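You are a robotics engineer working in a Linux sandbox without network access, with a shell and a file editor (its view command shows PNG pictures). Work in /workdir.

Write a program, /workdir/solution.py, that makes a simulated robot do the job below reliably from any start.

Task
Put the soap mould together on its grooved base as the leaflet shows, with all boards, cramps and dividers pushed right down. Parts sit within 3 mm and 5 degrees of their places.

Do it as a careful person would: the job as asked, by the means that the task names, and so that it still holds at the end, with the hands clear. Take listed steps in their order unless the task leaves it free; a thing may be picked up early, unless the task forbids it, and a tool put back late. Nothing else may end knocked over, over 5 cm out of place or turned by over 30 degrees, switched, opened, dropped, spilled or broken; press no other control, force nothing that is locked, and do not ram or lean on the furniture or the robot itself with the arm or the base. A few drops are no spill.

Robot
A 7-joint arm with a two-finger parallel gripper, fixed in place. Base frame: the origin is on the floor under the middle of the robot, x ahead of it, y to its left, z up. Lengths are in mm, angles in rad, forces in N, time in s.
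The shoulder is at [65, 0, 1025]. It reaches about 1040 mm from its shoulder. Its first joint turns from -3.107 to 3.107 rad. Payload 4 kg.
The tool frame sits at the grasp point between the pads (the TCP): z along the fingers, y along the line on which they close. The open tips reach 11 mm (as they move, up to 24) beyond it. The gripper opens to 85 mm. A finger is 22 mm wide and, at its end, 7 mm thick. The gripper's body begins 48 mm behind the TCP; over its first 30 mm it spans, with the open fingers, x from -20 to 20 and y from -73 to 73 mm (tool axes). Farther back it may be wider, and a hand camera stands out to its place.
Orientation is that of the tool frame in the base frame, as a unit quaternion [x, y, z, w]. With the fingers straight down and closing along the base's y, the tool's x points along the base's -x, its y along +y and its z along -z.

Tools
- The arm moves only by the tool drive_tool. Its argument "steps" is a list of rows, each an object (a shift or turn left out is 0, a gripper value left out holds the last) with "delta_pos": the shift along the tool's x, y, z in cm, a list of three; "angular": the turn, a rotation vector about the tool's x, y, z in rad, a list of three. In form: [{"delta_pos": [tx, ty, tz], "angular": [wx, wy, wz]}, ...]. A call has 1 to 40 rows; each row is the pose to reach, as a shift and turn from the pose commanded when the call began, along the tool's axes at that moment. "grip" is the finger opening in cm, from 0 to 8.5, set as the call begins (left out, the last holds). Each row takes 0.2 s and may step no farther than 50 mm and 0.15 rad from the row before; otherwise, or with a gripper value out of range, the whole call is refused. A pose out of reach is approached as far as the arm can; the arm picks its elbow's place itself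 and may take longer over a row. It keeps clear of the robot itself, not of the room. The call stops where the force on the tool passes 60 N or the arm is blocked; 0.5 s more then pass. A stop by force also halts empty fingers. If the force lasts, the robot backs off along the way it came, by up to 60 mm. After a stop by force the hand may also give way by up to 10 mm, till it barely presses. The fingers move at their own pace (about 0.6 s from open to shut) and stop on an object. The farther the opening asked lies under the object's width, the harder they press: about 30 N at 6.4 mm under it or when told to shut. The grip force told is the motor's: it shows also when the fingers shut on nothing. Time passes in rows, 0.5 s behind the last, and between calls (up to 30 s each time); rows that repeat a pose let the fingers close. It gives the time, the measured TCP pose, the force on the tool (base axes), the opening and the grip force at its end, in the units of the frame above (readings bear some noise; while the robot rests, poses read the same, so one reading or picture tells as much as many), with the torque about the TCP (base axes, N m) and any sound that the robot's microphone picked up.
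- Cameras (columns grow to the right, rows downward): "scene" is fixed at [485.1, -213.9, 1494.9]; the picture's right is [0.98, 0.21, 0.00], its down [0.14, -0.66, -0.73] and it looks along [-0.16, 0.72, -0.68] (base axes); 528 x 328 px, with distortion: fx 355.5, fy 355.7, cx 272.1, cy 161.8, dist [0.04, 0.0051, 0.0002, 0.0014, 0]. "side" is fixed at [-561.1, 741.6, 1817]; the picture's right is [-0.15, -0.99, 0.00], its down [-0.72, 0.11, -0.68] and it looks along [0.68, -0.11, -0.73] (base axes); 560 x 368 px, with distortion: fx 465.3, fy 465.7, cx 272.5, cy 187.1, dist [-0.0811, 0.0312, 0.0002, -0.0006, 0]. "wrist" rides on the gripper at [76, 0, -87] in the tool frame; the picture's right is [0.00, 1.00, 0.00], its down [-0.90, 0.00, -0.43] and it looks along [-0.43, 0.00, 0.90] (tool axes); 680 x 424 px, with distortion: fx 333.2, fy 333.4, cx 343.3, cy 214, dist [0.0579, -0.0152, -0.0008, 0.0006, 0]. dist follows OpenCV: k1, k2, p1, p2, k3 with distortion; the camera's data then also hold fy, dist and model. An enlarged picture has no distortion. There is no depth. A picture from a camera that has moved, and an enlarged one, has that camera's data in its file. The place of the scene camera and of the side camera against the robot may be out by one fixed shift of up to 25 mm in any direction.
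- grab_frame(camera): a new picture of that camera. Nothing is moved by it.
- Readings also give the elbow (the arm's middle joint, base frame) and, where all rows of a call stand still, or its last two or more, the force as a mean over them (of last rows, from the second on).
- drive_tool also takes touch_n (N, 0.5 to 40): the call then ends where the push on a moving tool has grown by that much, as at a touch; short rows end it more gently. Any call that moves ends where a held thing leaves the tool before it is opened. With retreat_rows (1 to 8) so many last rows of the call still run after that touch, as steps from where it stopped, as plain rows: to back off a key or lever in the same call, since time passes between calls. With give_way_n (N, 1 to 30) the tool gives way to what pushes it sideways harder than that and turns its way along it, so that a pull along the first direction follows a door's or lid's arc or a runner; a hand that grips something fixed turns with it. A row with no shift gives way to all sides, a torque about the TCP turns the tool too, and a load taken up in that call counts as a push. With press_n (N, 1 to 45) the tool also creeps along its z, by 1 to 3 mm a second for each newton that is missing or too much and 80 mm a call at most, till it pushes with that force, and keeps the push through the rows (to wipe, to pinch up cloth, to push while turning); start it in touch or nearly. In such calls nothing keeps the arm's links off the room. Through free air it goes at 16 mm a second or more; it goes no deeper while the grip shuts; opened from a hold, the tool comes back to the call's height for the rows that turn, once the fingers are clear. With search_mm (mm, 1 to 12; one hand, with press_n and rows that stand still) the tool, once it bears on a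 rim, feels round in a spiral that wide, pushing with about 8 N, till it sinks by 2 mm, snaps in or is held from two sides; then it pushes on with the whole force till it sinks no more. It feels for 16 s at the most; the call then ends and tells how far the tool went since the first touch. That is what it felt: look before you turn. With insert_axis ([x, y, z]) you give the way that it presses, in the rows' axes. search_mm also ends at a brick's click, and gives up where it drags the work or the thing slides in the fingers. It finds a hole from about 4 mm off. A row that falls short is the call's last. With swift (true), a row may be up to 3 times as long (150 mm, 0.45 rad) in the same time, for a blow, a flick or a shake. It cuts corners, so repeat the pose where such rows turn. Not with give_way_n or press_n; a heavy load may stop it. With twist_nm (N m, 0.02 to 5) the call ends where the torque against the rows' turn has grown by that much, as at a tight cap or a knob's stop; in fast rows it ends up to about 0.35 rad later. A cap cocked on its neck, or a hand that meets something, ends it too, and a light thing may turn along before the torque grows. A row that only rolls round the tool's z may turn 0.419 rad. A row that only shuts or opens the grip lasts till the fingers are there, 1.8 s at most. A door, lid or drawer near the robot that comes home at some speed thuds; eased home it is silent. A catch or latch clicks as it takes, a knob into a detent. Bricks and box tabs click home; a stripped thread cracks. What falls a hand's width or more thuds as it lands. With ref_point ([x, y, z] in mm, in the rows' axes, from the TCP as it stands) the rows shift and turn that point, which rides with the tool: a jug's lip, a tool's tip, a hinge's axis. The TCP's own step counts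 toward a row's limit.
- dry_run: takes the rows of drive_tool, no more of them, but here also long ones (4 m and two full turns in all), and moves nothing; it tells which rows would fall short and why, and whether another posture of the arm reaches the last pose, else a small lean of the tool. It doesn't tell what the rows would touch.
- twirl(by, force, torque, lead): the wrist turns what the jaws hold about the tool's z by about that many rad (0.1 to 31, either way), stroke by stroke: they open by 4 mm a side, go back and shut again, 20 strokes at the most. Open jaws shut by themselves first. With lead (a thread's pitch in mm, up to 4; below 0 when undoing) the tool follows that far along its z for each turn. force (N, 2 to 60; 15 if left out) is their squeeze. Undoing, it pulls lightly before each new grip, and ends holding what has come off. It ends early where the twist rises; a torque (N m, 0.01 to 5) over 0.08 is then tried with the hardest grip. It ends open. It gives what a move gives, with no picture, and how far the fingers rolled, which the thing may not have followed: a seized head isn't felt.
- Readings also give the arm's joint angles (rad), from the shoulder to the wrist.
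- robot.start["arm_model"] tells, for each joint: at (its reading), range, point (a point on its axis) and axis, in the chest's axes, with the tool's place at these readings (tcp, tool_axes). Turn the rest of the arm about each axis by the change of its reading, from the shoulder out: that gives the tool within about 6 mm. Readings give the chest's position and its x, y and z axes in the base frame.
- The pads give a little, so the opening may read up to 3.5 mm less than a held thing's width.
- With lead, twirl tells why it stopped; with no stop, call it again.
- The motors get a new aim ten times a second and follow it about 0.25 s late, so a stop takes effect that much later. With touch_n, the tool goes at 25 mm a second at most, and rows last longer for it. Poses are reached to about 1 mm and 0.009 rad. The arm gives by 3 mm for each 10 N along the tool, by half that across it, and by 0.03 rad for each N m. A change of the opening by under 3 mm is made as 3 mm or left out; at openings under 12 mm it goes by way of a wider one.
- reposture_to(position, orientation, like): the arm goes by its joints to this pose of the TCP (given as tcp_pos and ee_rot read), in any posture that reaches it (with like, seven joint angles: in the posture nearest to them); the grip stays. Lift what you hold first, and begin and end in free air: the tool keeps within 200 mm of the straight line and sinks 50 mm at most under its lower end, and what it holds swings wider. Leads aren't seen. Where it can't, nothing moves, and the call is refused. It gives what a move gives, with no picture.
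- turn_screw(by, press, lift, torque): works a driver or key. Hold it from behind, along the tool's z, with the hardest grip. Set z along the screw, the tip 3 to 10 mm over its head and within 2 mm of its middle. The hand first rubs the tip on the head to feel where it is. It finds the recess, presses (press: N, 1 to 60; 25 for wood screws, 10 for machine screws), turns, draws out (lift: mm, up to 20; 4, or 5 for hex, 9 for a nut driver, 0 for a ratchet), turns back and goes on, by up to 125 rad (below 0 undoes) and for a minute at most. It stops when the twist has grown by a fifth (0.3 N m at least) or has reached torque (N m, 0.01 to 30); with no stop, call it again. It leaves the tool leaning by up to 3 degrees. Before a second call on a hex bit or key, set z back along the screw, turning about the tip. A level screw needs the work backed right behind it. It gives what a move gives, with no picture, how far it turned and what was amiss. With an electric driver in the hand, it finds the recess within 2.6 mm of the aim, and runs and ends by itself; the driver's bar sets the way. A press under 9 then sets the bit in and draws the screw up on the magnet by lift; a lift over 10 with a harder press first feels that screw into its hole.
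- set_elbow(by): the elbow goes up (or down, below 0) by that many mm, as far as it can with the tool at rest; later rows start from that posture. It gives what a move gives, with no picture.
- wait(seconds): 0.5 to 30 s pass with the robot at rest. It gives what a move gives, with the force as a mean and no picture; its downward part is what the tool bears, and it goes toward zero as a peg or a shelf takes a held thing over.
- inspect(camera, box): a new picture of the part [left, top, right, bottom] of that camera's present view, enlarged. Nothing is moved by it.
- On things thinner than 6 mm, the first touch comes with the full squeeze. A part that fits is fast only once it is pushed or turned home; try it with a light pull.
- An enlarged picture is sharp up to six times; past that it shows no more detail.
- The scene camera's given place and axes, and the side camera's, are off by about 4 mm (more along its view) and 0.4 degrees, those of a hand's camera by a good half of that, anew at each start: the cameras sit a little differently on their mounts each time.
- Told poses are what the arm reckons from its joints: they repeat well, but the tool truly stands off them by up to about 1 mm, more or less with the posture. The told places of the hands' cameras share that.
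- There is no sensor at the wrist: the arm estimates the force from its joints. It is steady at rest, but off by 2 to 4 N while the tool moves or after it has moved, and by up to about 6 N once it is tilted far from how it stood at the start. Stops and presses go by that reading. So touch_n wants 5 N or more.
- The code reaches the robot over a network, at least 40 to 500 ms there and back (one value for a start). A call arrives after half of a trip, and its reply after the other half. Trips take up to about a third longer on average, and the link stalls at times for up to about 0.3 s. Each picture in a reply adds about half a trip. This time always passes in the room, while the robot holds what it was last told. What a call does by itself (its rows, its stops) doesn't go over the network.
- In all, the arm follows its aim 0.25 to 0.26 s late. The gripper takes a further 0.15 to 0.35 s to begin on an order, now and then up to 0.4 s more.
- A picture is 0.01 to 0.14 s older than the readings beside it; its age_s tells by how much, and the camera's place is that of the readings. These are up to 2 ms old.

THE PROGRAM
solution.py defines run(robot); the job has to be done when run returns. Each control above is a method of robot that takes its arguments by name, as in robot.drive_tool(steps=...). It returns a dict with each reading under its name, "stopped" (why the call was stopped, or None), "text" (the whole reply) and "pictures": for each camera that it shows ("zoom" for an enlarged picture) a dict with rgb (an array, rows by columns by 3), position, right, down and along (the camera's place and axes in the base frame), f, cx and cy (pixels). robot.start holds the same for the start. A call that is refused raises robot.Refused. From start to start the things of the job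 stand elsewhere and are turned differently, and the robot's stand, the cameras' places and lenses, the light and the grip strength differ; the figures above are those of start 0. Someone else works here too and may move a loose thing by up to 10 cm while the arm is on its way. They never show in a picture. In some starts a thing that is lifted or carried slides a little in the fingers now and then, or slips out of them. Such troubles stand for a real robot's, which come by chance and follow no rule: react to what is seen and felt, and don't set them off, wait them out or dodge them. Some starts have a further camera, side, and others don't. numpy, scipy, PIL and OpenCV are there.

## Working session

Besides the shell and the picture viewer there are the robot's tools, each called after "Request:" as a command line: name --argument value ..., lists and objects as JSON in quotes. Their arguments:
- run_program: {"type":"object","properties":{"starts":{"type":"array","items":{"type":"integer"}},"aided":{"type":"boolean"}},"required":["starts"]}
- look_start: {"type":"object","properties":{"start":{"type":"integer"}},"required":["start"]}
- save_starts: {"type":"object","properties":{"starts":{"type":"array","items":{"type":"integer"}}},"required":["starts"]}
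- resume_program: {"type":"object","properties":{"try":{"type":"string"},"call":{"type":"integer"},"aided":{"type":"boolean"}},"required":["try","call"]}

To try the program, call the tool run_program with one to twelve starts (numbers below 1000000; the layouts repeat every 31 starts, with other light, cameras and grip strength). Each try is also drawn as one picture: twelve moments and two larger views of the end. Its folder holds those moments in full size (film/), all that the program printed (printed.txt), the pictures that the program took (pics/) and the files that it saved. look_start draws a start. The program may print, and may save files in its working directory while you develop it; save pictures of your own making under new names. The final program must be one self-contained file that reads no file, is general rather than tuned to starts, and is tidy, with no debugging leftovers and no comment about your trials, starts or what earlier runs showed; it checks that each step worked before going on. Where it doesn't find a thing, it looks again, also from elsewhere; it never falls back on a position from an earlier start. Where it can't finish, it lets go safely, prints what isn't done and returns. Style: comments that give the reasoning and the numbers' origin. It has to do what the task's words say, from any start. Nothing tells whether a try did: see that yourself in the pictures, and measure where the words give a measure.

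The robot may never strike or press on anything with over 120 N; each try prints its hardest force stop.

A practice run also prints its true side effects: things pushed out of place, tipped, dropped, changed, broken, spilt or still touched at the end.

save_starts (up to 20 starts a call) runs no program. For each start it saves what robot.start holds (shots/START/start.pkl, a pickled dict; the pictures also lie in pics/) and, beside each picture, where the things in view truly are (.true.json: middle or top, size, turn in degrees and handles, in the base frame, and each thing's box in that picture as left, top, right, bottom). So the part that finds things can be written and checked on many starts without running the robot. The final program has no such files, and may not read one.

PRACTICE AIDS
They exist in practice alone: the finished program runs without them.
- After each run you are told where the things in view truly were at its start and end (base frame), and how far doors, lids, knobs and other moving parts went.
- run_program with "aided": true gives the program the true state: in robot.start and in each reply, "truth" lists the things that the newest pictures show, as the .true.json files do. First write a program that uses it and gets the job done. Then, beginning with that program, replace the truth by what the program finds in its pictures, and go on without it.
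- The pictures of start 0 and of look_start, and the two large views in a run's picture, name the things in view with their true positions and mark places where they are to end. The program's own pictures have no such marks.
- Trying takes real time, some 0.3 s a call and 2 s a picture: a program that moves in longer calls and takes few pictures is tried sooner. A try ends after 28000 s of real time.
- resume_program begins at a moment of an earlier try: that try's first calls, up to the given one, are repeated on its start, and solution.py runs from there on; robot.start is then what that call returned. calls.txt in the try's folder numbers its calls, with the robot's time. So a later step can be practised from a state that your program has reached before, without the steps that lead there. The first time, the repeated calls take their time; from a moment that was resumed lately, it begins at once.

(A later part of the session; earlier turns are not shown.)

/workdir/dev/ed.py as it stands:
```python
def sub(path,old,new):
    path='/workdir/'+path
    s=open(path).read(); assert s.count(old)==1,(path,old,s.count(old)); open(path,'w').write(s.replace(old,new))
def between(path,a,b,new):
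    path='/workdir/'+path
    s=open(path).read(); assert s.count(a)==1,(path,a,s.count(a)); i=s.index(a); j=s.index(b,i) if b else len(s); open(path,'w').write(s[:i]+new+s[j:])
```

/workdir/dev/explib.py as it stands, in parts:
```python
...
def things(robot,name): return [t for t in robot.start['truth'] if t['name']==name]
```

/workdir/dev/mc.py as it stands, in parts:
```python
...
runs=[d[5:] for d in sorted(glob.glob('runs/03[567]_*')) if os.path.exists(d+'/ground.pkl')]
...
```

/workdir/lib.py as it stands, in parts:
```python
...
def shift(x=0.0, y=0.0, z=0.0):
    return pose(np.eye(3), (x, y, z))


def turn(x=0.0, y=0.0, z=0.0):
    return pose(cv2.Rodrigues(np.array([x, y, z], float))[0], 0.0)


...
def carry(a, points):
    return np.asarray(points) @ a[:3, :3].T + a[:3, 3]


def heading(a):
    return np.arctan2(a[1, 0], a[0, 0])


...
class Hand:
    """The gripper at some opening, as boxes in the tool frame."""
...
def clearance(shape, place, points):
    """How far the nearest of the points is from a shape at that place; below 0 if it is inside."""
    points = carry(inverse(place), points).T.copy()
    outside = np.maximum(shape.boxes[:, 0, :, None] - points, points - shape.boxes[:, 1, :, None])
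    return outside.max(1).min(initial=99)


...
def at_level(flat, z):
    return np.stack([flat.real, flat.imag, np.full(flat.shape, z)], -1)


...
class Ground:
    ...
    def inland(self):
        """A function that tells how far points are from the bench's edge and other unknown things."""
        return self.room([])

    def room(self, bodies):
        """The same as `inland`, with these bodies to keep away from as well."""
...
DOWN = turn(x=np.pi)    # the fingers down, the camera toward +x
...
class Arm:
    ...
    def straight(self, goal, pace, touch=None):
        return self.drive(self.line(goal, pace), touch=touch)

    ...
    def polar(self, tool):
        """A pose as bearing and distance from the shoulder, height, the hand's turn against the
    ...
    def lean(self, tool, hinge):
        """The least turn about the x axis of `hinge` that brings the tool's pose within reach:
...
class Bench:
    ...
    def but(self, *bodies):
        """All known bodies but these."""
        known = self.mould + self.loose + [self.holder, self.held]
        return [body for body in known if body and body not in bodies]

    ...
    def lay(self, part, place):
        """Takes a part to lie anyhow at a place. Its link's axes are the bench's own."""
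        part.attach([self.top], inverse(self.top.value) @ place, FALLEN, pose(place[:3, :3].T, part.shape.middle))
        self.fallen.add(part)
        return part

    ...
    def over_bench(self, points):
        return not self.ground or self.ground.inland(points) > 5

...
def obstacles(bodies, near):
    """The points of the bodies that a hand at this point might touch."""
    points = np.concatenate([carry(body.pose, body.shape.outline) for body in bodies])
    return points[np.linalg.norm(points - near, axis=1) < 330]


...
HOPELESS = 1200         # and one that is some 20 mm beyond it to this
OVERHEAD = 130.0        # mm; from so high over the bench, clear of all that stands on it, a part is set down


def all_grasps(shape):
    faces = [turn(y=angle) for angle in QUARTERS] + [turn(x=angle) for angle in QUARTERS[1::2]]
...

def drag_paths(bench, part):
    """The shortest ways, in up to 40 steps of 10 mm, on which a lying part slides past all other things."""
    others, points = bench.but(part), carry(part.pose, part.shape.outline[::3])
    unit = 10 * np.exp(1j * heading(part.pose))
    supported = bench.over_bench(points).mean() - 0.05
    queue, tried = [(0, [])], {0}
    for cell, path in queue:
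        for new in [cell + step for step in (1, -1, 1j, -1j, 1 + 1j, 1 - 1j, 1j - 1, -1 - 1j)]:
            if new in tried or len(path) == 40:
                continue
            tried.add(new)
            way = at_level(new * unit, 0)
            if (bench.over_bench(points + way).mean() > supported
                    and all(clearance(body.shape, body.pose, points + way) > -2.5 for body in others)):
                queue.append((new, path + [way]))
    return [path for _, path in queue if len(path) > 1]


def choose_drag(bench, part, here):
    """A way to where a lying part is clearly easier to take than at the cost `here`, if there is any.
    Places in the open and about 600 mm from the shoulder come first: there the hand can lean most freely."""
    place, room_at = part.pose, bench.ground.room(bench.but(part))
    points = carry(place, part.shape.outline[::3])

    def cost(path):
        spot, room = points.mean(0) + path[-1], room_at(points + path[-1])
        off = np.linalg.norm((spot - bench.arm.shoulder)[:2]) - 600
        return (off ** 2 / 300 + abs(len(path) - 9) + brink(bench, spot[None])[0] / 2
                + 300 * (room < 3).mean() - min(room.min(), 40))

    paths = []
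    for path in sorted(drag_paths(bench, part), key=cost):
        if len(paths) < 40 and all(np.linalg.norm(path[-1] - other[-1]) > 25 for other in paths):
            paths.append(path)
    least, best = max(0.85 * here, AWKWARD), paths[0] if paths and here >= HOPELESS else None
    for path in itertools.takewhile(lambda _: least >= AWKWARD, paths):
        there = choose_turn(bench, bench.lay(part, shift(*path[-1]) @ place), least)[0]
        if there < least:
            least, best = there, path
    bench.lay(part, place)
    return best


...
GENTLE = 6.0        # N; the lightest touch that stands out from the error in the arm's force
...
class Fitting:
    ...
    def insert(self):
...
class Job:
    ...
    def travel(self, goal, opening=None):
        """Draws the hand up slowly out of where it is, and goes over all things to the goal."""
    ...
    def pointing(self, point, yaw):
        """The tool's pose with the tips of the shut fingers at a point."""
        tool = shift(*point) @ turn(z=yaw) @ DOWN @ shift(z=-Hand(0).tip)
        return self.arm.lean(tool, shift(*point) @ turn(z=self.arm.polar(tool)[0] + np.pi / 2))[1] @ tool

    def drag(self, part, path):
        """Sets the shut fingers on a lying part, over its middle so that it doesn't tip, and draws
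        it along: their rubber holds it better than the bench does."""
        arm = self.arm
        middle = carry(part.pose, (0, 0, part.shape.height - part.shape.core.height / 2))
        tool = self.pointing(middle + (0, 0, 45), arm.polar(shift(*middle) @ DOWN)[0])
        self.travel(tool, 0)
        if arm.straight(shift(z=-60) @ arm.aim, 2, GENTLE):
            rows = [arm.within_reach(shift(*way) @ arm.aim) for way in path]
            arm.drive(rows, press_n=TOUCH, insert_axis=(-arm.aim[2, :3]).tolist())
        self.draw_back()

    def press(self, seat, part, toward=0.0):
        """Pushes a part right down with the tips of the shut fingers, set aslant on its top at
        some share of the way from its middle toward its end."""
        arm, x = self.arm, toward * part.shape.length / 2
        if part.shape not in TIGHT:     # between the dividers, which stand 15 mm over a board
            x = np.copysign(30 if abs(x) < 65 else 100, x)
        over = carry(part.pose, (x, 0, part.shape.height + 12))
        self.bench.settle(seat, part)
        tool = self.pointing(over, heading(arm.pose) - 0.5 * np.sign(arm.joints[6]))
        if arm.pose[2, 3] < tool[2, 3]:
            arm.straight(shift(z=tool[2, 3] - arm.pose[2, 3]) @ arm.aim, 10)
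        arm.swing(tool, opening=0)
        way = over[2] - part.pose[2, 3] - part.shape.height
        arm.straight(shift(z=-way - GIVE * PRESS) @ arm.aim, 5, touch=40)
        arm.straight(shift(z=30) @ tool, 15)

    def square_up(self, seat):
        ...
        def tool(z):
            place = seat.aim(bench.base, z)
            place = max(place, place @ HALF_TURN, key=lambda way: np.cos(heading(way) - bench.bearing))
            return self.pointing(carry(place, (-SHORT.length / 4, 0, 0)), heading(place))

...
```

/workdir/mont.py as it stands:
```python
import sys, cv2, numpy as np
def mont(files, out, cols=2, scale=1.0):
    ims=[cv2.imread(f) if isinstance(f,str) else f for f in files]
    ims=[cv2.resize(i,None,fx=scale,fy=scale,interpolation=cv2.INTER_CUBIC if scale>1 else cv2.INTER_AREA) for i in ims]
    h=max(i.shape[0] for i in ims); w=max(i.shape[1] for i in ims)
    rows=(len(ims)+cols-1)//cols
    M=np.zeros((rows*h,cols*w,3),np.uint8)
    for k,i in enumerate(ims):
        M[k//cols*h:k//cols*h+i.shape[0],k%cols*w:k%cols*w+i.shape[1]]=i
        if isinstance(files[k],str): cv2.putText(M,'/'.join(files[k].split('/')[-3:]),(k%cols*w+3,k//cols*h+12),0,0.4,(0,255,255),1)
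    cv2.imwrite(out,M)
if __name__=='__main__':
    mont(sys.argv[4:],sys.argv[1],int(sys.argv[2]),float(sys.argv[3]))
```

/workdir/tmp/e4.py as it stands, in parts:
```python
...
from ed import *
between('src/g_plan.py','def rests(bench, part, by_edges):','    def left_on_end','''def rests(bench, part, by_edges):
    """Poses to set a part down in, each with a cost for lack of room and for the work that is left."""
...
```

```bash
cd /workdir && sed -n '/^class Ground/,/^def /p' src/d_find.py; cat withstate.sh; cat dev/harness.py
```

```text
class Ground:
    """A map, in cells of 10 mm round the base, of where the bench is bare but for the known bodies."""

    def __init__(self, views, level, bodies):
        self.corner = bodies[0].pose[:2, 3] - 800
        points = at_level((np.moveaxis(np.mgrid[:161, :161], 0, -1) * 10 + self.corner) @ [1, 1j], level)
        colours = np.array([np.log(cv2.blur(view.image, (5, 5)).clip(0) + 10)[view.cells(points)] for view in views])
        seen = np.array([view.sees(points, bodies) for view in views])
        colours -= np.median(colours[seen & (colours[..., 0] < colours[..., 1] + 0.05)], axis=0)
        plain = (np.ptp(colours, axis=-1) < 0.25) & (abs(colours.mean(-1) + 0.1) < 0.6)
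        bare = ((plain & seen).sum(0) >= 0.6 * seen.sum(0)) & np.any([view.sees(points) for view in views], 0)
        # Scuffs don't count, nor do the deep shadows between parts.
        bare, self.bare = ndimage.grey_closing(ndimage.median_filter(bare, 5), 7), np.ones_like(bare)
        self.bare = bare | ndimage.binary_fill_holes(bare) & (self.room(bodies)(points) < 45)

    def cells(self, points):
        return np.moveaxis(points[..., :2] - self.corner, -1, 0) / 10

    def inland(self):
        """A function that tells how far points are from the bench's edge and other unknown things."""
        return self.room([])

    def room(self, bodies):
        """The same as `inland`, with these bodies to keep away from as well."""
        free = self.bare.copy()
        for body in bodies:
            hull = cv2.convexHull(np.rint(self.cells(body.corners)[::-1].T).astype(np.int32))
            free &= cv2.fillConvexPoly(np.zeros(free.shape, np.uint8), hull, 1) == 0
        room = 10 * ndimage.distance_transform_edt(free)
        return lambda points: ndimage.map_coordinates(room, self.cells(points), order=1)


#!/bin/bash
# withstate.sh RUN call : appends the saved bench state to solution.py (after devbuild/dropbuild), for resume_program
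cd /workdir; echo "_STATE='$(base64 -w0 runs/$1/state_$2.pkl)'" >> solution.py


# ======== dev harness (not part of the final program) ========
import pickle as _pk, traceback as _tb, time as _time
_LOG=open('log.txt','w'); _REC=[]; _ST={'t':0.0,'n':0}; _FITS=[]
def _log(*a):
    print('%4d %6.1f'%(_ST['n'],_ST['t']),*a,file=_LOG,flush=True)
def _f(v): 
    v=np.asarray(v,float)
    if v.shape==(6,): return '[%.2f %.2f %.2f|%.0f %.0f %.0f]'%(*v[:3],*v[3:]*1000)
    return '['+' '.join('%.1f'%x for x in v)+']'
class _Robot:
    def __init__(s,r):
        s._r=r; s.start=dict(r.start); s.Refused=r.Refused
        if 'arm_model' not in s.start or 'scene' not in s.start.get('pictures',{}):
            _ST['resumed']=True; s.start.update(r.wait(seconds=0.5)); s.start.setdefault('arm_model',{'point':[[60,0,0],[60,0,0]]})
            s.start['pictures']={c:s.grab_frame(camera=c)['pictures'][c] for c in ('scene','wrist')}
    def __getattr__(s,name):
        fn=getattr(s._r,name)
        def call(**kw):
            r=fn(**kw); _ST['n']+=1; _ST['t']=r.get('time_s',_ST['t'])
            _REC.append((name,kw,{k:(v if k!='pictures' else {c:{a:b for a,b in p.items() if a!='rgb'} for c,p in v.items()}) for k,v in r.items()}))
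            if r.get('truth'): _ST['truth']=r['truth']
            if 'tcp_pos' in r:
                extra=[l for l in r['text'].split('\n') if l and l.split(':')[0] not in r and not l.startswith('joints allow')]+[str(r[k]) for k in r if 'sound' in k or 'heard' in k]
                st=kw.get('steps'); d=_f(np.r_[np.array(st[-1]['delta_pos'])*10,st[-1]['angular']])+'x%d'%len(st) if st else ''
                _log('   ',name[:5],d,{k:round(v,1) if isinstance(v,float) else v for k,v in kw.items() if k not in('steps','insert_axis')} or '','F',_f(r['ft_force']),'M',r['moment'],'w',r['grip_width'],(r['stopped'] or '')[:60],*[e[:150] for e in extra if e!=r['stopped']])
            return r
        return call
def _wrap(cls,name,after=None,before=None):
    fn=getattr(cls,name)
    def w(self,*a,**k):
        if before: before(self,*a,**k)
        out=fn(self,*a,**k)
        if after: after(self,out,*a,**k)
        return out
    setattr(cls,name,w)
_init=Trouble.__init__
def _ti(self,*a): _log('TROUBLE',*a); _ST.setdefault('troubles',[]).append('%d:%s'%(_ST['n'],a[0].replace('the arm stopped (stopped in ','').replace('the ','')[:40])); _init(self,*a)
Trouble.__init__=_ti
def _tracked(b,out,view,bodies,*a,**k):
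    s=' '.join('%.2f/%.0f'%support([v],bodies,b.but(*bodies)) for v in view); l=bodies[0].link
    _log('  track',bodies[0].shape.name,'held' if bodies[0] is b.held else '',out,s,_f(difference(_ST['before'],l.value)),'' if bodies[0] is b.held else 'top'+_f(difference(b.top.expected,b.top.value)))
    for i,v in enumerate(view): _FITS.append((_ST['n']-len(view)+1+i,v.pose,[(x.shape.name,x.pose) for x in b.but()]))
_wrap(Bench,'track',_tracked,lambda b,view,bodies,*a,**k:_ST.update(before=bodies[0].link.value))
_NAMES={'grooved mould base':BASE,'long mould side':SIDE,'short mould end':END,'dark wooden cramp':CRAMP,'long white divider':LONG,'short white divider':SHORT}
def _miss(body):
    c=carry(body.pose,(0,0,body.shape.height/2))
    d=[np.array(t['centre'])-c for t in _ST.get('truth',[]) if _NAMES.get(t['name']) is body.shape]
    return min(d,key=np.linalg.norm) if d else None
def _held(b,out,*a):
    x,y=_miss(b.held),_miss(b.base)
    if x is not None and y is not None:
        e=(x-y)@b.held.pose[:3,:3]; _log('  track truth-est',_f(e),'BAD' if abs(e).max()>1.6 else 'True')
_wrap(Bench,'see_held',_held)
def _surveyed(b,out,*a,**k):
    _log('SURVEY level %.1f'%b.level,'mount',_f(difference(b.mount.expected,b.mount.value)),[(x.shape.name,x.pose[:3,3].round().tolist(),round(np.degrees(heading(x.pose)))) for x in b.but(b.held,*b.seated)],'seated',len(b.seated))
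_wrap(Bench,'survey',_surveyed)
_wrap(Job,'pick',before=lambda j,part,g:_log('PICK',part.shape.name,_f(part.pose[:3,3]),'x',g.x,'pitch %.2f'%g.pitch,'depth',g.depth,'roll %.2f'%g.at_pick(j.arm,part.pose)[2]))
def _seats(j): return ' '.join(_f(difference(j.bench.base.pose@s.place,s.part.pose)) for st in j.steps for s in st if s.part)
_wrap(Job,'put',None,lambda j,seat,*a:_log('PUT',seat.shape.name,_f(seat.place[:3,3])))
def _proud(b,out,views,seat):
    x,y=_miss(seat.part),_miss(b.base)
    _log(' proud',seat.shape.name,_f(out),'%.2f'%support(views,[seat.part],b.but(seat.part))[0],'truth-est %.1f'%(x-y)[2] if x is not None and y is not None else '')
    if out.max()>RIGHT_DOWN: _ST.setdefault('troubles',[]).append('%d:proud %s'%(_ST['n'],seat.shape.name[-7:]))
_wrap(Bench,'see_seated',_proud)
def _where(j,z):
    m=carry(inverse(j.aim(z))@j.part.pose,j.part.shape.feet)-j.part.shape.feet
    return 'x %.1f y %.1f %.1f z %.1f %.1f'%(m[0,0],*m[:,1],*m[:,2])
_wrap(Fitting,'line_up',lambda j,out,z:_log(' lined %.0f'%z,_where(j,z)))
def _sunk(j,out,z,*a):
    _log(' sunk %.0f'%z,_where(j,z),'lag %.1f'%j.arm.lag,'' if out else 'MISS')
    if not out: _ST.setdefault('troubles',[]).append('%d:%s@%.0f'%(_ST['n'],j.part.shape.name[-7:],z))
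_wrap(Fitting,'sink',_sunk)
_wrap(Bench,'place_scene_camera',lambda b,out:_log('SCENE',_f(difference(b.scene.links[1].expected,b.scene.links[1].value))))
_wrap(Job,'succeeds',lambda j,out,*a:out or _log('CAUGHT',type(j.trouble).__name__,j.trouble) or (isinstance(j.trouble,Trouble) or _ST.setdefault('troubles',[]).append('%d:REFUSED %s'%(_ST['n'],str(j.trouble)[:60]))))
_wrap(Job,'set_down',None,lambda j,place,**k:_log('SETDOWN',_f(place[:3,3]),'up',_f(place[2,:3]),'polar',_f(j.arm.polar(j.bench.tool_for(place)).tolist()+[0])) or _ST.setdefault('troubles',[]).append('%d:down%d'%(_ST['n'],abs(place[2,:3]).argmax())))
_wrap(Job,'let_go',lambda j,part:_log(' let go, up',np.round(part.pose[2,:3],3),'low %.1f'%(part.corners[:,2].min()-j.bench.level)))
_wrap(Bench,'examine',lambda b,out,part:_log('EXAMINE',part.shape.name,out,_f(part.corners.mean(0)),'up',np.round(part.pose[2,:3],2),'miss',_miss(part)))
_wrap(Job,'drag',None,lambda j,part,way:_log('DRAG',_f(part.corners.mean(0)),_f(way[-1]),len(way)) or _ST.setdefault('troubles',[]).append('%d:drag'%_ST['n']))
_wrap(Job,'__init__',lambda j,*a:_ST.update(job=j))
_run=run
def run(robot):
    t=_time.time()
    try: _run(_Robot(robot))
    except Exception: print(_tb.format_exc()[-160:]); _log(_tb.format_exc())
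    finally:
        _pk.dump((robot.start,_REC,_FITS),open('rec.pkl','wb'))
        print('real %.0f s'%(_time.time()-t),_ST.get('troubles',''))
_wrap(Bench,'place_scene_camera',lambda b,out:_pk.dump((b.ground.bare,b.ground.corner,[x.corners for x in b.but()],b.arm.shoulder),open('ground.pkl','wb')))
def _dump(b):
    if b.scene: _pk.dump(dict(mount=b.mount.value,top=b.top.value,base=b.base.pose,holder=b.holder and b.holder.pose,seats=[(s.place,s.part and s.part.pose) for s in b.seats],bare=np.packbits(b.ground.bare),corner=b.ground.corner,shoulder=b.arm.shoulder,scene=b.scene.pose),open('state_%d.pkl'%_ST['n'],'wb'))
_wrap(Bench,'survey',None,_dump)
_STATE=None
def _restore(j,*a):
    if not(_STATE and _ST.get('resumed')): return
    import base64; s=_pk.loads(base64.b64decode(_STATE)); b=j.bench; j.arm.shoulder=s['shoulder']
    b.mount.value=s['mount']; b.top=Link(s['top'],spread(.7,.002)); b.base=b.stand(BASE,s['base']); b.holder=None if s['holder'] is None else b.stand(HOLDER,s['holder'])
    for seat,(place,p) in zip(b.seats,s['seats']):
        seat.place=place
        if p is not None: b.settle(seat,Body(seat.shape,[Link(p)]))
    g=b.ground=Ground.__new__(Ground); g.corner=s['corner']; g.bare=np.unpackbits(s['bare'])[:161*161].reshape(161,161)>0
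    b.scene=View(j.arm.robot.start['pictures']['scene'],[b.top,Link(inverse(b.top.value)@s['scene'],spread(15,.007))],j.arm.limbs)
_wrap(Job,'__init__',_restore)
def _yaw(b,s): return np.degrees(difference(b.base.pose@s.place,s.part.pose)[5])
_wrap(Job,'square_up',None,lambda j,s:_log('SQUARE %.1f'%_yaw(j.bench,s)) or _ST.setdefault('troubles',[]).append('%d:square %.1f'%(_ST['n'],_yaw(j.bench,s))))
_wrap(Bench,'see_seated',lambda b,out,v,s:s.shape is SHORT and _log(' yaw %.1f'%_yaw(b,s)))
```

```bash
cd /workdir && cat dev/mc.py; cat dev/ed.py; ls dev; ls *.sh; grep -n "def pointing" -A5 src/h_job.py; sed -n '/^class Arm/,$p' src/e_arm.py
```

```text
# Monte Carlo of the recovery planner: python3 dev/mc.py SHAPE count
import sys; sys.path.insert(0,'dev')
from off import *
import time
name,count=sys.argv[1],int(sys.argv[2]); shape=getattr(lib,name); rng=np.random.default_rng(int(sys.argv[3]) if len(sys.argv)>3 else 0)
runs=[d[5:] for d in sorted(glob.glob('runs/03[567]_*')) if os.path.exists(d+'/ground.pkl')]
out=[]; NEW=hasattr(lib,'drag_paths'); NEAR=os.environ.get('NEAR')
for k in range(count):
    run=runs[rng.integers(len(runs))]; r=Run(run); j=Job(types.SimpleNamespace(start=r.start)); b=j.bench
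    f=r.FITS[0][2]; b.top=Link(shift(*f[0][1][:3,3]),spread(1,.01)); b.base=b.stand(BASE,f[0][1])
    for a,p in f[1:]:
        if a=='holder': b.holder=b.stand(HOLDER,p)
        else: b.loose.append(b.stand(S[a],p))
    g=b.ground=Ground.__new__(Ground); g.bare,g.corner=pickle.load(open('runs/%s/ground.pkl'%run,'rb'))[:2]
    idx=[i for i,s in enumerate(b.seats) if s.shape is shape]; n=idx[rng.integers(len(idx))]
    for seat in b.seats[:n]:
        p=[p for p in b.loose if p.shape is seat.shape][0]; b.lay(p,b.base.pose@seat.place); b.settle(seat,p)
    part=[p for p in b.loose if p.shape is shape][0]; home=part.pose[:3,3].copy(); room=g.room(b.but(part))
    for _ in range(3000):
        c=home+(b.base.pose[:3,3]-home)*rng.uniform(0,1)**2+rng.normal(0,50,3); c[2]=b.level+shape.width/2
        place=shift(*c)@turn(z=heading(part.pose)+rng.normal(0,0.4))@turn(x=np.pi/2*rng.choice([-1,1]))@shift(*-shape.middle)
        if NEAR:
            c=carry(b.base.pose@b.seats[n].place,(0,0,0))+rng.normal(0,60,3); c[2]=b.level+shape.width/2
            place=shift(*c)@turn(z=heading(b.base.pose@b.seats[n].place)+rng.normal(0,0.15))@turn(x=np.pi/2*rng.choice([-1,1]))@shift(*-shape.middle)
            P=carry(place,shape.outline)
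            if b.over_bench(P).all() and min(clearance(x.shape,x.pose,P) for x in b.but(part))>0 and min(clearance(shape,place,carry(x.pose,x.shape.outline)) for x in b.but(part))>0: break
        elif room(carry(place,shape.outline)).min()>3: break
    if _==2999: continue
    b.lay(part,place); seq=''; t=time.time(); pol=j.arm.polar(shift(*c)@turn(z=heading(place))@DOWN)
    if len(sys.argv)>4 and k!=int(sys.argv[4]): continue
    hist=[part.corners]
    try:
        for _ in range(7):
            if part.upright: break
            cost,gr,pl=choose_turn(b,part,HOPELESS)
            if cost>AWKWARD and (path:=choose_drag(b,part,cost)): b.lay(part,shift(*path[-1])@part.pose); seq+='d'
            elif gr: b.lay(part,pl); seq+=('%d'%cost if cost>AWKWARD else '')+'EFU'[abs(pl[2,:3]).argmax()]
            else: raise Trouble()
            hist.append(part.corners)
    except Trouble: seq+='X'
    if not(len(seq)<5 and seq[-1]=='U'):
        im=cv2.cvtColor(cv2.resize(g.bare.T.astype(np.uint8)*100,None,fx=2.5,fy=2.5,interpolation=0),8)
        for cs,col in (([x.corners for x in b.but(part)],(0,255,255)),(hist[1:],(255,128,0)),(hist[:1],(0,0,255))):
            for c in cs: cv2.polylines(im,[cv2.convexHull(((c[:,:2]-g.corner)/4).astype(np.int32))],True,col)
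        cv2.circle(im,tuple(((j.arm.shoulder[:2]-g.corner)/4).astype(int).tolist()),5,(0,0,255),-1)
        cv2.imwrite('tmp/mc_%s_%d.png'%(name,k),im[::-1][40:370,30:360])
    out.append(seq+('' if len(seq)<4 and seq[-1]=='U' else '(%d %s d%.0f y%.1f)'%(k,run[9:],pol[1],pol[3])))
    print(out[-1]+'/%.0fs'%(time.time()-t),end=' ',flush=True)
    if len(sys.argv)>4: break
print()
def sub(path,old,new):
    path='/workdir/'+path
    s=open(path).read(); assert s.count(old)==1,(path,old,s.count(old)); open(path,'w').write(s.replace(old,new))
def between(path,a,b,new):
    path='/workdir/'+path
    s=open(path).read(); assert s.count(a)==1,(path,a,s.count(a)); i=s.index(a); j=s.index(b,i) if b else len(s); open(path,'w').write(s[:i]+new+s[j:])
an1.py
an2.py
an3.py
cr.py
creep.py
crop.py
drop.py
ed.py
explib.py
film.py
final.py
first.py
forces.py
gate.py
ground.py
harness.py
judge.py
jumps.py
mc.py
mcs.py
move.py
moves.py
moves2.py
moves3.py
moves4.py
off.py
pic.py
pics.py
plan166.py
plan166b.py
pressz.py
rec.py
refind.py
reproud.py
show.py
slips.py
slips2.py
stroke.py
strokes.py
t1.py
t10.py
t110.py
t2.py
t3.py
t4.py
t5.py
t6.py
t7.py
t8.py
t9.py
tw1.py
tw2.py
twist.py
tz.py
viz.py
widths.py
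build.sh
devbuild.sh
dropbuild.sh
lg.sh
withstate.sh
210:    def pointing(self, point, yaw):
211-        """The tool's pose with the tips of the shut fingers at a point."""
212-        tool = shift(*point) @ turn(z=yaw) @ DOWN @ shift(z=-Hand(0).tip)
213-        return self.arm.lean(tool, shift(*point) @ turn(z=self.arm.polar(tool)[0] + np.pi / 2))[1] @ tool
214-
215-    def drag(self, part, path):
class Arm:
    """`pose` is where the tool is, and `aim` where it was told to be. They differ by up to half
    a millimetre and a quarter of a degree in free air, and by what the arm gives in a touch."""

    def __init__(self, robot):
        self.robot = robot
        first, second = robot.start["arm_model"]["point"][:2]
        self.shoulder = np.add(robot.start["chest position"], (first[0], first[1], second[2]))
        self._read(robot.start)

    def _read(self, reply):
        self.aim = self.pose = pose(Rotation.from_quat(reply["ee_rot"]).as_matrix(), reply["tcp_pos"])
        self.opening, self.joints, self.elbow = reply["grip_width"], reply["joint angles"], np.array(reply["elbow"])

    @property
    def lag(self):
        """How far the tool is held up by what it pushes on."""
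        return self.pose[2, 3] - self.aim[2, 3]

    @property
    def empty(self):
        """Whether the fingers are shut on nothing; on a divider they read 2.5 mm or more."""
        return self.opening < 1.5

    @property
    def hand(self):
        return Body(Hand(self.opening), [Link(self.pose)])

    @property
    def limbs(self):
        """All of the arm that may stand in a fixed camera's view."""
        out = [self.hand]
        for first, last in ((self.shoulder, self.elbow), (self.elbow, carry(self.pose, (0, 0, -WRIST)))):
            axes = Rotation.align_vectors(last - first, (0, 0, 1))[0].as_matrix()
            out.append(Body(LIMB, [Link(pose(axes, (first + last) / 2) @ shift(z=-LIMB.height / 2))]))
        return out

    def drive(self, goals, opening=None, touch=None, **options):
        """Goes through the poses, one a row. Tells whether a touch of that many newtons ended
        the move; where no touch is expected, a stop is trouble."""
        if opening is not None:
            options["grip"] = float(np.clip(opening, 0, 85)) / 10
        if touch:
            options["touch_n"] = touch
        steps = [difference(self.aim, goal) for goal in goals]
        rows = [{"delta_pos": (step[:3] / 10).tolist(), "angular": step[3:].tolist()} for step in steps]
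        reply = self.robot.drive_tool(steps=rows, **options)
        self._read(reply)
        if "out of reach" in reply["text"] or "near the robot's body" in reply["text"]:
            raise OutOfReach("the arm falls short")
        if not reply["stopped"]:
            self.aim = goals[-1]
        elif not touch:
            raise Trouble(f"the arm stopped ({reply['stopped']})")
        return bool(reply["stopped"])

    def set_opening(self, opening):
        # The gripper may take 0.75 s to begin, hence the rows that stand still.
        self.drive([self.aim] * 4, opening)

    def line(self, goal, pace):
        """The rows of a short move in a straight line, at `pace` mm a row."""
        step = difference(self.aim, goal)
        rows = max(np.linalg.norm(step[:3]) / pace, np.linalg.norm(step[3:]) / 0.08, 1)
        count = min(int(np.ceil(rows)), 40)
        return [self.within_reach(self.aim @ offset(step * (i + 1) / count)) for i in range(count)]

    def straight(self, goal, pace, touch=None):
        return self.drive(self.line(goal, pace), touch=touch)

    def ease_off(self):
        """Takes the push off the tool, so that it doesn't spring ahead as the fingers open."""
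        if self.lag > 1.5:
            self.straight(shift(z=self.lag) @ self.aim, 5)

    def polar(self, tool):
        """A pose as bearing and distance from the shoulder, height, the hand's turn against the
        bearing (about the last joint's angle) and its two tilts."""
        x, y, _ = tool[:3, 3] - self.shoulder
        quaternion = Rotation.from_matrix((tool @ DOWN)[:3, :3]).as_quat()
        yaw = 2 * np.arctan2(quaternion[2], quaternion[3])
        tilts = difference(turn(z=yaw) @ DOWN, tool)[3:5]
        return np.r_[np.arctan2(y, x), np.hypot(x, y), tool[2, 3], wrap(yaw - np.arctan2(y, x)), tilts]

    def from_polar(self, bearing, distance, z, yaw=0.0, roll=0.0, pitch=0.0):
        return (shift(*self.shoulder[:2]) @ turn(z=bearing) @ shift(distance, 0, z)
                @ turn(z=yaw) @ DOWN @ turn(roll, pitch))

    def posture(self, tool):
        """The joint angles for a pose, with the elbow straight up."""
        x, y, z = wrist = carry(tool, (0, 0, -WRIST)) - self.shoulder
        span = np.clip(np.linalg.norm(wrist), 200, REACH)
        bend = np.arccos((span ** 2 - UPPER_ARM ** 2 - FOREARM ** 2) / (2 * UPPER_ARM * FOREARM))
        slant = np.arctan2(np.hypot(x, y), z) - np.angle(UPPER_ARM + FOREARM * np.exp(1j * bend))
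        hand = turn(y=-slant - bend) @ turn(z=-np.arctan2(y, x)) @ tool
        return np.array([np.arctan2(y, x), slant, 0, bend, np.arctan2(-hand[1, 2], hand[0, 2]),
                         np.arccos(hand[2, 2].clip(-1, 1)), np.arctan2(hand[2, 1], hand[2, 0])])

    def lean(self, tool, hinge):
        """The least turn about the x axis of `hinge` that brings the tool's pose within reach:
        its angle, and the turn as it applies to poses in the base frame."""
        angles = np.outer(np.arange(0, 1.2, 0.004), (1, -1)).ravel()
        wrist, shoulder = carry(inverse(hinge), [carry(tool, (0, 0, -WRIST)), self.shoulder])
        across = complex(*wrist[1:]) * np.exp(1j * angles) - complex(*shoulder[1:])
        within = np.hypot(abs(across), wrist[0] - shoulder[0]) <= REACH
        angle = angles[within.argmax() if within.any() else -1]
        return angle, hinge @ turn(x=angle) @ inverse(hinge)

    def within_reach(self, tool):
        """The pose itself or, if it is too far or would bend the wrist to its stop at 2.04 rad,
        the same with the fingers leaning outward."""
        hinge = shift(*tool[:3, 3]) @ turn(z=self.polar(tool)[0] + np.pi / 2)
        tool = self.lean(tool, hinge)[1] @ tool
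        return hinge @ turn(x=min(1.97 - self.posture(tool)[5], 0)) @ inverse(hinge) @ tool

    def arc(self, first, last):
        """The rows round the shoulder between two poses in polar form."""
        def path(shares):
            return [self.within_reach(self.from_polar(*first + (last - first) * s)) for s in shares]

        marks = path(np.linspace(0, 1, 11))
        legs = np.array([difference(a, b) for a, b in zip(marks, marks[1:])]).reshape(-1, 2, 3)
        # A row may make 50 mm and 0.15 rad; the first and last two are shorter, for a soft ride.
        count = int(np.ceil(10 * (np.linalg.norm(legs, axis=2) / (44, 0.125)).max())) + 2
        speeds = np.minimum(3, np.minimum(np.arange(count) + 1, count - np.arange(count)))
        return path(np.cumsum(speeds) / speeds.sum())

    def route(self, start, goals):
        """The rows by way of the goals, without winding the last joint through its stop."""
        first, wound = self.polar(start), self.joints[6] + self.joints[4] * np.cos(self.joints[5])
        first[3] = wound + wrap(first[3] - wound)
        for last in map(self.polar, goals):
            nearest = first[3] + wrap(last[3] - first[3])
            if abs(nearest) < max(WIND, abs(first[3]) + 0.05):
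                last[3] = nearest
            yield from self.arc(first, last)
            first = last

    def swing(self, *goals, opening=None, lead=()):
        """A move through free air by way of the goals, after the rows `lead`."""
        batch = []
        for row in [*lead, *self.route(lead[-1] if lead else self.pose, goals)]:
            if len(batch) == 39 or batch and np.linalg.norm(difference(self.aim, batch[-1])[3:]) > 2.9:
                self.drive(batch, opening)
                batch = []
            batch.append(row)
        self.drive(batch + batch[-1:], opening)
        # The aim is only reckoned, so it is kept from drifting off.
        limit = np.array(spread(0.6, 0.005))
        self.aim = self.pose @ offset(np.clip(difference(self.pose, self.aim), -limit, limit))

    def untwist(self):
        """A swung elbow or a flipped shoulder or wrist doesn't come back by itself, and soon brings
        a joint to its stop. This needs 50 mm of free air under the hand."""
        goal = self.within_reach(shift(z=30) @ self.pose)
        if abs(self.joints - self.posture(goal))[:6].max() > 0.9:
            with contextlib.suppress(self.robot.Refused):
                self._read(self.robot.reposture_to(position=goal[:3, 3].tolist(), like=self.posture(goal).tolist(),
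                                                   orientation=Rotation.from_matrix(goal[:3, :3]).as_quat().tolist()))
```

```bash
cd /workdir && ./build.sh && cp lib.py tmp/lib_old.py && python3 - <<'EOF'
import sys; sys.path.insert(0,'dev')
from ed import *
between('src/g_plan.py','def drag_paths(bench, part):','def choose_drag',
'''def fingers_on(bench, part):
    """The tool's pose with the shut fingers on a lying part: over its middle, so that it doesn't
    tip, and turned so that the hand has room."""
    arm, shape = bench.arm, part.shape
    point = carry(part.pose, (0, 0, shape.height - shape.core.height / 2)) + (0, 0, shape.width / 2)
    bearing, others = arm.polar(shift(*point) @ DOWN)[0], obstacles(bench.but(part), point)
    tools = [arm.pointing(point, bearing + yaw) for yaw in sorted(np.arange(-4, 5) * np.pi / 8, key=abs)]
    return max(tools, key=lambda tool: min(clearance(Hand(0), tool, others), 2 * BERTH))


def drag_paths(bench, part):
    """The shortest ways, in up to 40 steps of 10 mm, on which a lying part and the hand on it keep
    their berth. What they are nearer to at first, they may slide along: 2.5 mm allow for the steps."""
    hand, tool, place = Hand(0), fingers_on(bench, part), part.pose
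    bodies, points = bench.but(part), carry(place, part.shape.outline[::3])
    others = np.concatenate([carry(body.pose, body.shape.outline) for body in bodies])

    @functools.cache
    def way(cell):
        return at_level(10 * cell * np.exp(1j * heading(place)), 0)

    def rooms(cell):
        # No point gets deep into a thin divider, so the test is made both ways.
        moved, near = points + way(cell), others - way(cell)
        near = near[abs(near - tool[:3, 3]).max(1) < part.shape.length / 2 + 60]
        return np.array([min(clearance(body.shape, body.pose, moved) for body in bodies),
                         clearance(part.shape, place, near), clearance(hand, tool, near),
                         bench.ground.inland(moved).min()])

    queue, tried = [(0, [], rooms(0))], {0}
    for cell, path, most in queue:
        for new in [cell + step for step in (1, -1, 1j, -1j, 1 + 1j, 1 - 1j, 1j - 1, -1 - 1j)]:
            if new not in tried and len(path) < 40:
                tried.add(new)
                if ((room := rooms(new)) > np.minimum(most - 2.5, BERTH)).all():
                    queue.append((new, path + [way(new)], np.maximum(most, room)))
    return [path for _, path, _ in queue if len(path) > 1]


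''')
sub('src/g_plan.py','''a part is set down

''','''a part is set down
BERTH = 10.0        # mm between a part that is drawn along and other things, since it may swivel a little

''')
sub('src/h_job.py','''    def pointing(self, point, yaw):
        """The tool's pose with the tips of the shut fingers at a point."""
        tool = shift(*point) @ turn(z=yaw) @ DOWN @ shift(z=-Hand(0).tip)
        return self.arm.lean(tool, shift(*point) @ turn(z=self.arm.polar(tool)[0] + np.pi / 2))[1] @ tool

''','')
sub('src/e_arm.py','''    def arc(self, first, last):''','''    def pointing(self, point, yaw):
        """The tool's pose with the tips of the shut fingers at a point."""
        tool = shift(*point) @ turn(z=yaw) @ DOWN @ shift(z=-Hand(0).tip)
        return self.lean(tool, shift(*point) @ turn(z=self.polar(tool)[0] + np.pi / 2))[1] @ tool

    def arc(self, first, last):''')
between('src/h_job.py','        """Sets the shut fingers on a lying part, over its middle','        if arm.straight(shift(z=-60)',
'''        """Draws a lying part along under the shut fingers: their rubber holds it better than the bench does."""
        arm = self.arm
        self.travel(shift(z=40) @ fingers_on(self.bench, part), 0)
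''')
sub('src/h_job.py','arm.straight(shift(z=-60) @ arm.aim, 2, GENTLE)','arm.straight(shift(z=-56) @ arm.aim, 2, GENTLE)')
sub('src/h_job.py','tool = self.pointing(over,','tool = arm.pointing(over,')
sub('src/h_job.py','return self.pointing(carry','return arm.pointing(carry')
sub('src/d_find.py','room = 10 * ndimage.distance_transform_edt(free)','room = 10 * (ndimage.distance_transform_edt(free) - (ndimage.distance_transform_edt(~free) - 1).clip(0))')
sub('src/d_find.py','''"""A function that tells how far points are from the bench's edge and other unknown things."""''','''"""A function that tells how far points are from the bench's edge and other unknown things; below 0 beyond."""''')
EOF
./build.sh && awk 'length>120' lib.py; python3 --version; cat dev/off.py | head -40; cat dropbuild.sh; cat dev/drop.py
```

```text
Python 3.13.15
# offline bench from a state file
import sys; sys.path.insert(0,'dev')
from pic import *
import types,lib
def offbench(run,state,n):
    r=Run(run); s=pickle.load(open('runs/%s/state_%d.pkl'%(run,state),'rb'))
    j=Job(types.SimpleNamespace(start=r.start)); b=j.bench; j.arm._read([x[2] for x in r.REC[:max(n,state)] if 'tcp_pos' in x[2]][-1])
    b.mount.value=s['mount']; b.top=Link(s['top'],spread(.7,.002)); b.base=b.stand(BASE,s['base']); b.holder=None if s['holder'] is None else b.stand(HOLDER,s['holder'])
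    for seat,(place,p) in zip(b.seats,s['seats']):
        seat.place=place
        if p is not None: b.settle(seat,Body(seat.shape,[Link(p)]))
    g=b.ground=Ground.__new__(Ground); g.corner=s['corner']; g.bare=np.unpackbits(s['bare'])[:161*161].reshape(161,161)>0
    f=([x for x in r.FITS if x[0]>=n] or r.FITS[-1:])[0]
    for a,p in f[2][len(b.mould):]:
        if a!='holder': b.loose.append(b.stand(S[a],p))
    return r,j,b
#!/bin/bash
# dropbuild.sh "SIDE,END" steps "0.1,1.1"
cd /workdir; ./devbuild.sh; cat dev/drop.py >> solution.py; echo "_PLAN+=[$1]; _STEPS=${2:-5}; _RANGE=(${3:-0.1,1.1})" >> solution.py

# ---- practice only: lets parts go on the way, to try the recovery
_rng=np.random.default_rng(); _PLAN=[]
_drive=Arm.drive; _put=Job.put
def _dropping(arm,goals,opening=None,touch=None,**kw):
    u=_ST.pop('drop',None)
    if u is None: return _drive(arm,goals,opening,touch,**kw)
    i=max(int(u*len(goals)),2); _drive(arm,goals[:i]); _drive(arm,(goals[i:]+goals[-1:]*4)[:4],arm.opening+9); _drive(arm,[arm.aim]*3)
    _log('DROPPED %.2f'%u); _drive(arm,[arm.aim]*4,0)
    raise Trouble('DROP %s %.2f'%(_ST['job'].bench.held.shape.name[-7:],u))
Arm.drive=_dropping
def _put2(j,seat):
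    if seat.shape in _PLAN and not seat.takes(j.bench.base,j.bench.held) and (_rng.random()<0.5 or sum(s.shape is seat.shape and not s.part for s in j.bench.seats)<=_PLAN.count(seat.shape)):
        _PLAN.remove(seat.shape); _ST['drop']=_rng.uniform(*_RANGE)
    _put(j,seat)
Job.put=_put2
_init2=Job.__init__
def _ji(j,r):
    _init2(j,r); j.steps=j.steps[:_STEPS]
    if _STEPS<5: ins=j.inspect; j.inspect=lambda seats,look:ins([s for s in seats if s.part],look)
Job.__init__=_ji
```

```bash
cd /workdir && python3 - <<'EOF'
import sys; sys.path.insert(0,'dev')
from ed import *
sub('src/g_plan.py','''    @functools.cache
    def way(cell):''','''    def way(cell):''')
sub('dev/mc.py',"""(path:=choose_drag(b,part,cost)): b.lay(part,shift(*path[-1])@part.pose); seq+='d'""",
"""(path:=choose_drag(b,part,cost)):
                O=np.concatenate([carry(x.pose,x.shape.outline) for x in b.but(part)]); W=np.concatenate([np.linspace(p,q,5) for p,q in zip([np.zeros(3)]+path,path)])
                m=carry(part.pose,(0,0,shape.height-shape.core.height/2))+(0,0,shape.width/2)
                T=fingers_on(b,part) if hasattr(lib,'fingers_on') else j.pointing(m,j.arm.polar(shift(*m)@DOWN)[0])
                w=[min(clearance(s_,p_,O-x) for x in W) for s_,p_ in ((shape,part.pose),(Hand(0),T))]
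                if min(w)<-2.6: print('<HIT %.0f %.0f>'%tuple(w),end='')
                b.lay(part,shift(*path[-1])@part.pose); seq+='d'""")
EOF
./build.sh; head -5 dev/pic.py dev/viz.py; mkdir -p tmp/old && cp tmp/lib_old.py tmp/old/lib.py
```

```text
==> dev/pic.py <==
from viz import *
import glob,os
S={s.name:s for s in (BASE,SIDE,END,CRAMP,LONG,SHORT,HOLDER)}
class Run:
    def __init__(s,d):

==> dev/viz.py <==
import sys; sys.path.insert(0,'/workdir')
from lib import *
from mont import mont
import pickle
SH={'grooved mould base':(BASE,0),'long mould side':(SIDE,0),'short mould end':(END,90),'dark wooden cramp':(CRAMP,90),'long white divider':(LONG,0),'short white divider':(SHORT,90)}
```

```bash
cd /workdir && sed -i "1s#.*#import sys,os; sys.path.insert(0,'/workdir'); sys.path.insert(0,os.environ.get('LIBDIR','/workdir'))#" dev/viz.py && export OMP_NUM_THREADS=1 OPENBLAS_NUM_THREADS=1 && (LIBDIR=/workdir/tmp/old timeout 560 python3 dev/mc.py CRAMP 24 5 > tmp/mc_old.txt 2>&1 & timeout 560 python3 dev/mc.py CRAMP 24 5 > tmp/mc_new.txt 2>&1; wait); echo OLD; cat tmp/mc_old.txt; echo; echo NEW; cat tmp/mc_new.txt
```

```text
OLD
EU/2s EU/2s EU/2s EU/2s EU/2s EU/2s EU/2s EU/2s EU/2s EU/2s EU/2s EU/2s EU/2s EU/2s EU/2s EU/2s EU/2s EU/2s EU/2s EU/2s EU/2s EU/2s dEU/4s EU/2s 

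NEW
EU/2s EU/2s EU/2s EU/2s EU/2s EU/2s EU/2s EU/2s EU/2s EU/2s EU/2s EU/2s EU/2s EU/2s EU/2s EU/2s EU/2s EU/2s EU/2s EU/2s EU/2s EU/2s EU/2s EU/2s 
```

```bash
cd /workdir && export OMP_NUM_THREADS=1 OPENBLAS_NUM_THREADS=1 && wc -w tmp/mc_old.txt tmp/mc_new.txt; sed -i "s#            cost,gr,pl=choose_turn(b,part,HOPELESS)#            cost,gr,pl=choose_turn(b,part,HOPELESS)\n            if len(sys.argv)>4: print(run,part.corners.mean(0).round(),cost)#" dev/mc.py; LIBDIR=/workdir/tmp/old python3 dev/mc.py CRAMP 24 5 22;  python3 dev/mc.py CRAMP 24 5 22; diff tmp/old/lib.py lib.py | head -150
```

```text
 24 tmp/mc_old.txt
 24 tmp/mc_new.txt
 48 total
035_start6 [527. 237. 755.] 716.7730843320098
035_start6 [496. 414. 755.] 140.55078964629718
035_start6 [ 642. -301.  832.] 60.28751387940846
dEU/4s 
037_start2 [462. 231. 750.] 149.58155684065065
037_start2 [219. 605. 826.] 31.661850324665522
EU/2s 
732c732
<         """A function that tells how far points are from the bench's edge and other unknown things."""
---
>         """A function that tells how far points are from the bench's edge and other unknown things; below 0 beyond."""
741c741
<         room = 10 * ndimage.distance_transform_edt(free)
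---
>         room = 10 * (ndimage.distance_transform_edt(free) - (ndimage.distance_transform_edt(~free) - 1).clip(0))
878a879,883
>     def pointing(self, point, yaw):
>         """The tool's pose with the tips of the shut fingers at a point."""
>         tool = shift(*point) @ turn(z=yaw) @ DOWN @ shift(z=-Hand(0).tip)
>         return self.lean(tool, shift(*point) @ turn(z=self.polar(tool)[0] + np.pi / 2))[1] @ tool
> 
1590a1596
> BERTH = 10.0        # mm between a part that is drawn along and other things, since it may swivel a little
1714a1721,1730
> def fingers_on(bench, part):
>     """The tool's pose with the shut fingers on a lying part: over its middle, so that it doesn't
>     tip, and turned so that the hand has room."""
>     arm, shape = bench.arm, part.shape
>     point = carry(part.pose, (0, 0, shape.height - shape.core.height / 2)) + (0, 0, shape.width / 2)
>     bearing, others = arm.polar(shift(*point) @ DOWN)[0], obstacles(bench.but(part), point)
>     tools = [arm.pointing(point, bearing + yaw) for yaw in sorted(np.arange(-4, 5) * np.pi / 8, key=abs)]
>     return max(tools, key=lambda tool: min(clearance(Hand(0), tool, others), 2 * BERTH))
> 
> 
1716,1721c1732,1750
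<     """The shortest ways, in up to 40 steps of 10 mm, on which a lying part slides past all other things."""
<     others, points = bench.but(part), carry(part.pose, part.shape.outline[::3])
<     unit = 10 * np.exp(1j * heading(part.pose))
<     supported = bench.over_bench(points).mean() - 0.05
<     queue, tried = [(0, [])], {0}
<     for cell, path in queue:
---
>     """The shortest ways, in up to 40 steps of 10 mm, on which a lying part and the hand on it keep
>     their berth. What they are nearer to at first, they may slide along: 2.5 mm allow for the steps."""
>     hand, tool, place = Hand(0), fingers_on(bench, part), part.pose
>     bodies, points = bench.but(part), carry(place, part.shape.outline[::3])
>     others = np.concatenate([carry(body.pose, body.shape.outline) for body in bodies])
> 
>     def way(cell):
>         return at_level(10 * cell * np.exp(1j * heading(place)), 0)
> 
>     def rooms(cell):
>         # No point gets deep into a thin divider, so the test is made both ways.
>         moved, near = points + way(cell), others - way(cell)
>         near = near[abs(near - tool[:3, 3]).max(1) < part.shape.length / 2 + 60]
>         return np.array([min(clearance(body.shape, body.pose, moved) for body in bodies),
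>                          clearance(part.shape, place, near), clearance(hand, tool, near),
>                          bench.ground.inland(moved).min()])
> 
>     queue, tried = [(0, [], rooms(0))], {0}
>     for cell, path, most in queue:
1723,1730c1752,1756
<             if new in tried or len(path) == 40:
<                 continue
<             tried.add(new)
<             way = at_level(new * unit, 0)
<             if (bench.over_bench(points + way).mean() > supported
<                     and all(clearance(body.shape, body.pose, points + way) > -2.5 for body in others)):
<                 queue.append((new, path + [way]))
<     return [path for _, path in queue if len(path) > 1]
---
>             if new not in tried and len(path) < 40:
>                 tried.add(new)
>                 if ((room := rooms(new)) > np.minimum(most - 2.5, BERTH)).all():
>                     queue.append((new, path + [way(new)], np.maximum(most, room)))
>     return [path for _, path, _ in queue if len(path) > 1]
1967,1971d1992
<     def pointing(self, point, yaw):
<         """The tool's pose with the tips of the shut fingers at a point."""
<         tool = shift(*point) @ turn(z=yaw) @ DOWN @ shift(z=-Hand(0).tip)
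<         return self.arm.lean(tool, shift(*point) @ turn(z=self.arm.polar(tool)[0] + np.pi / 2))[1] @ tool
< 
1973,1974c1994
<         """Sets the shut fingers on a lying part, over its middle so that it doesn't tip, and draws
<         it along: their rubber holds it better than the bench does."""
---
>         """Draws a lying part along under the shut fingers: their rubber holds it better than the bench does."""
1976,1979c1996,1997
<         middle = carry(part.pose, (0, 0, part.shape.height - part.shape.core.height / 2))
<         tool = self.pointing(middle + (0, 0, 45), arm.polar(shift(*middle) @ DOWN)[0])
<         self.travel(tool, 0)
<         if arm.straight(shift(z=-60) @ arm.aim, 2, GENTLE):
---
>         self.travel(shift(z=40) @ fingers_on(self.bench, part), 0)
>         if arm.straight(shift(z=-56) @ arm.aim, 2, GENTLE):
1992c2010
<         tool = self.pointing(over, heading(arm.pose) - 0.5 * np.sign(arm.joints[6]))
---
>         tool = arm.pointing(over, heading(arm.pose) - 0.5 * np.sign(arm.joints[6]))
2008c2026
<             return self.pointing(carry(place, (-SHORT.length / 4, 0, 0)), heading(place))
---
>             return arm.pointing(carry(place, (-SHORT.length / 4, 0, 0)), heading(place))
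```

```bash
cd /workdir && python3 - <<'EOF'
import sys; sys.path.insert(0,'dev')
from ed import *
sub('dev/mc.py',"    run=runs[rng.integers(len(runs))];","    if len(sys.argv)>4 and k!=int(sys.argv[4]): continue\n    rng=np.random.default_rng([int(sys.argv[3]),k]); run=runs[rng.integers(len(runs))];")
sub('dev/mc.py',"        elif room(carry(place,shape.outline)).min()>3: break","""        elif os.environ.get('HARD'):
            P=carry(place,shape.outline)
            if b.over_bench(P).mean()>0.9 and 0<min(clearance(x.shape,x.pose,P) for x in b.but(part))<8 and min(clearance(shape,place,carry(x.pose,x.shape.outline)) for x in b.but(part))>0: break
        elif room(carry(place,shape.outline)).min()>3: break""")
EOF
export HARD=1 OMP_NUM_THREADS=1 OPENBLAS_NUM_THREADS=1 && (LIBDIR=/workdir/tmp/old timeout 560 bash -c 'for s in CRAMP END SHORT; do python3 dev/mc.py $s 30 5; done' > tmp/mc_old.txt 2>&1 & timeout 560 bash -c 'for s in CRAMP END SHORT; do python3 dev/mc.py $s 30 5; done' > tmp/mc_new.txt 2>&1; wait); echo OLD; cat tmp/mc_old.txt; echo; echo NEW; cat tmp/mc_new.txt
```

```text
OLD
EU/2s EU/2s EU/2s EU/2s EU/2s FEU/3s EU/2s EU/2s EU/2s EU/2s EU/2s dEU/4s EU/2s EU/2s EU/2s EU/2s EU/2s dEU/4s EU/2s EU/2s EU/2s EU/2s EU/2s EU/2s EU/2s EU/2s EU/2s EU/2s EU/2s EU/2s 
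FEU/5s EU/3s EU/3s dEU/6s FEU/5s FEU/5s EU/3s EU/4s EU/4s EU/3s EU/4s EU/4s EU/3s EU/3s EU/3s EU/3s EU/3s EU/3s FEU/5s EU/4s FEU/4s EU/3s EU/3s EU/4s EU/3s EU/3s EU/4s EU/4s EU/3s FEU/5s 
FEU/4s FEU/4s FEU/3s EU/3s FEU/3s FEU/3s EU/3s FEU/3s EU/2s FEU/3s FEU/3s FEU/3s EU/3s FEU/3s EU/2s FEU/3s EU/2s FEU/3s EU/2s EU/2s EU/2s FEU/3s FEU/3s FEU/3s EU/3s FEU/3s FEU/3s dEU/4s FEU/3s dEU/5s 

NEW
EU/2s EU/2s EU/2s EU/2s EU/2s FEU/3s EU/2s EU/2s EU/2s EU/2s EU/2s dEU/4s EU/2s EU/2s EU/2s EU/2s EU/2s dEU/4s EU/2s EU/2s EU/2s EU/2s EU/2s EU/2s EU/2s EU/2s EU/2s EU/2s EU/2s EU/2s 
FEU/5s EU/3s EU/3s dEU/6s FEU/5s FEU/5s EU/3s EU/4s EU/4s EU/3s EU/4s EU/4s EU/3s EU/3s EU/3s EU/3s EU/3s EU/3s FEU/5s EU/4s FEU/5s EU/3s EU/3s EU/4s EU/3s EU/3s EU/4s EU/4s EU/3s FEU/5s 
FEU/4s FEU/4s FEU/3s EU/3s FEU/3s FEU/3s EU/3s FEU/3s EU/2s FEU/3s FEU/3s FEU/3s EU/3s FEU/3s EU/2s FEU/3s EU/2s FEU/3s EU/2s EU/2s EU/2s FEU/3s FEU/3s FEU/3s EU/3s FEU/3s FEU/3s dEU/4s FEU/3s dEU/5s 
```

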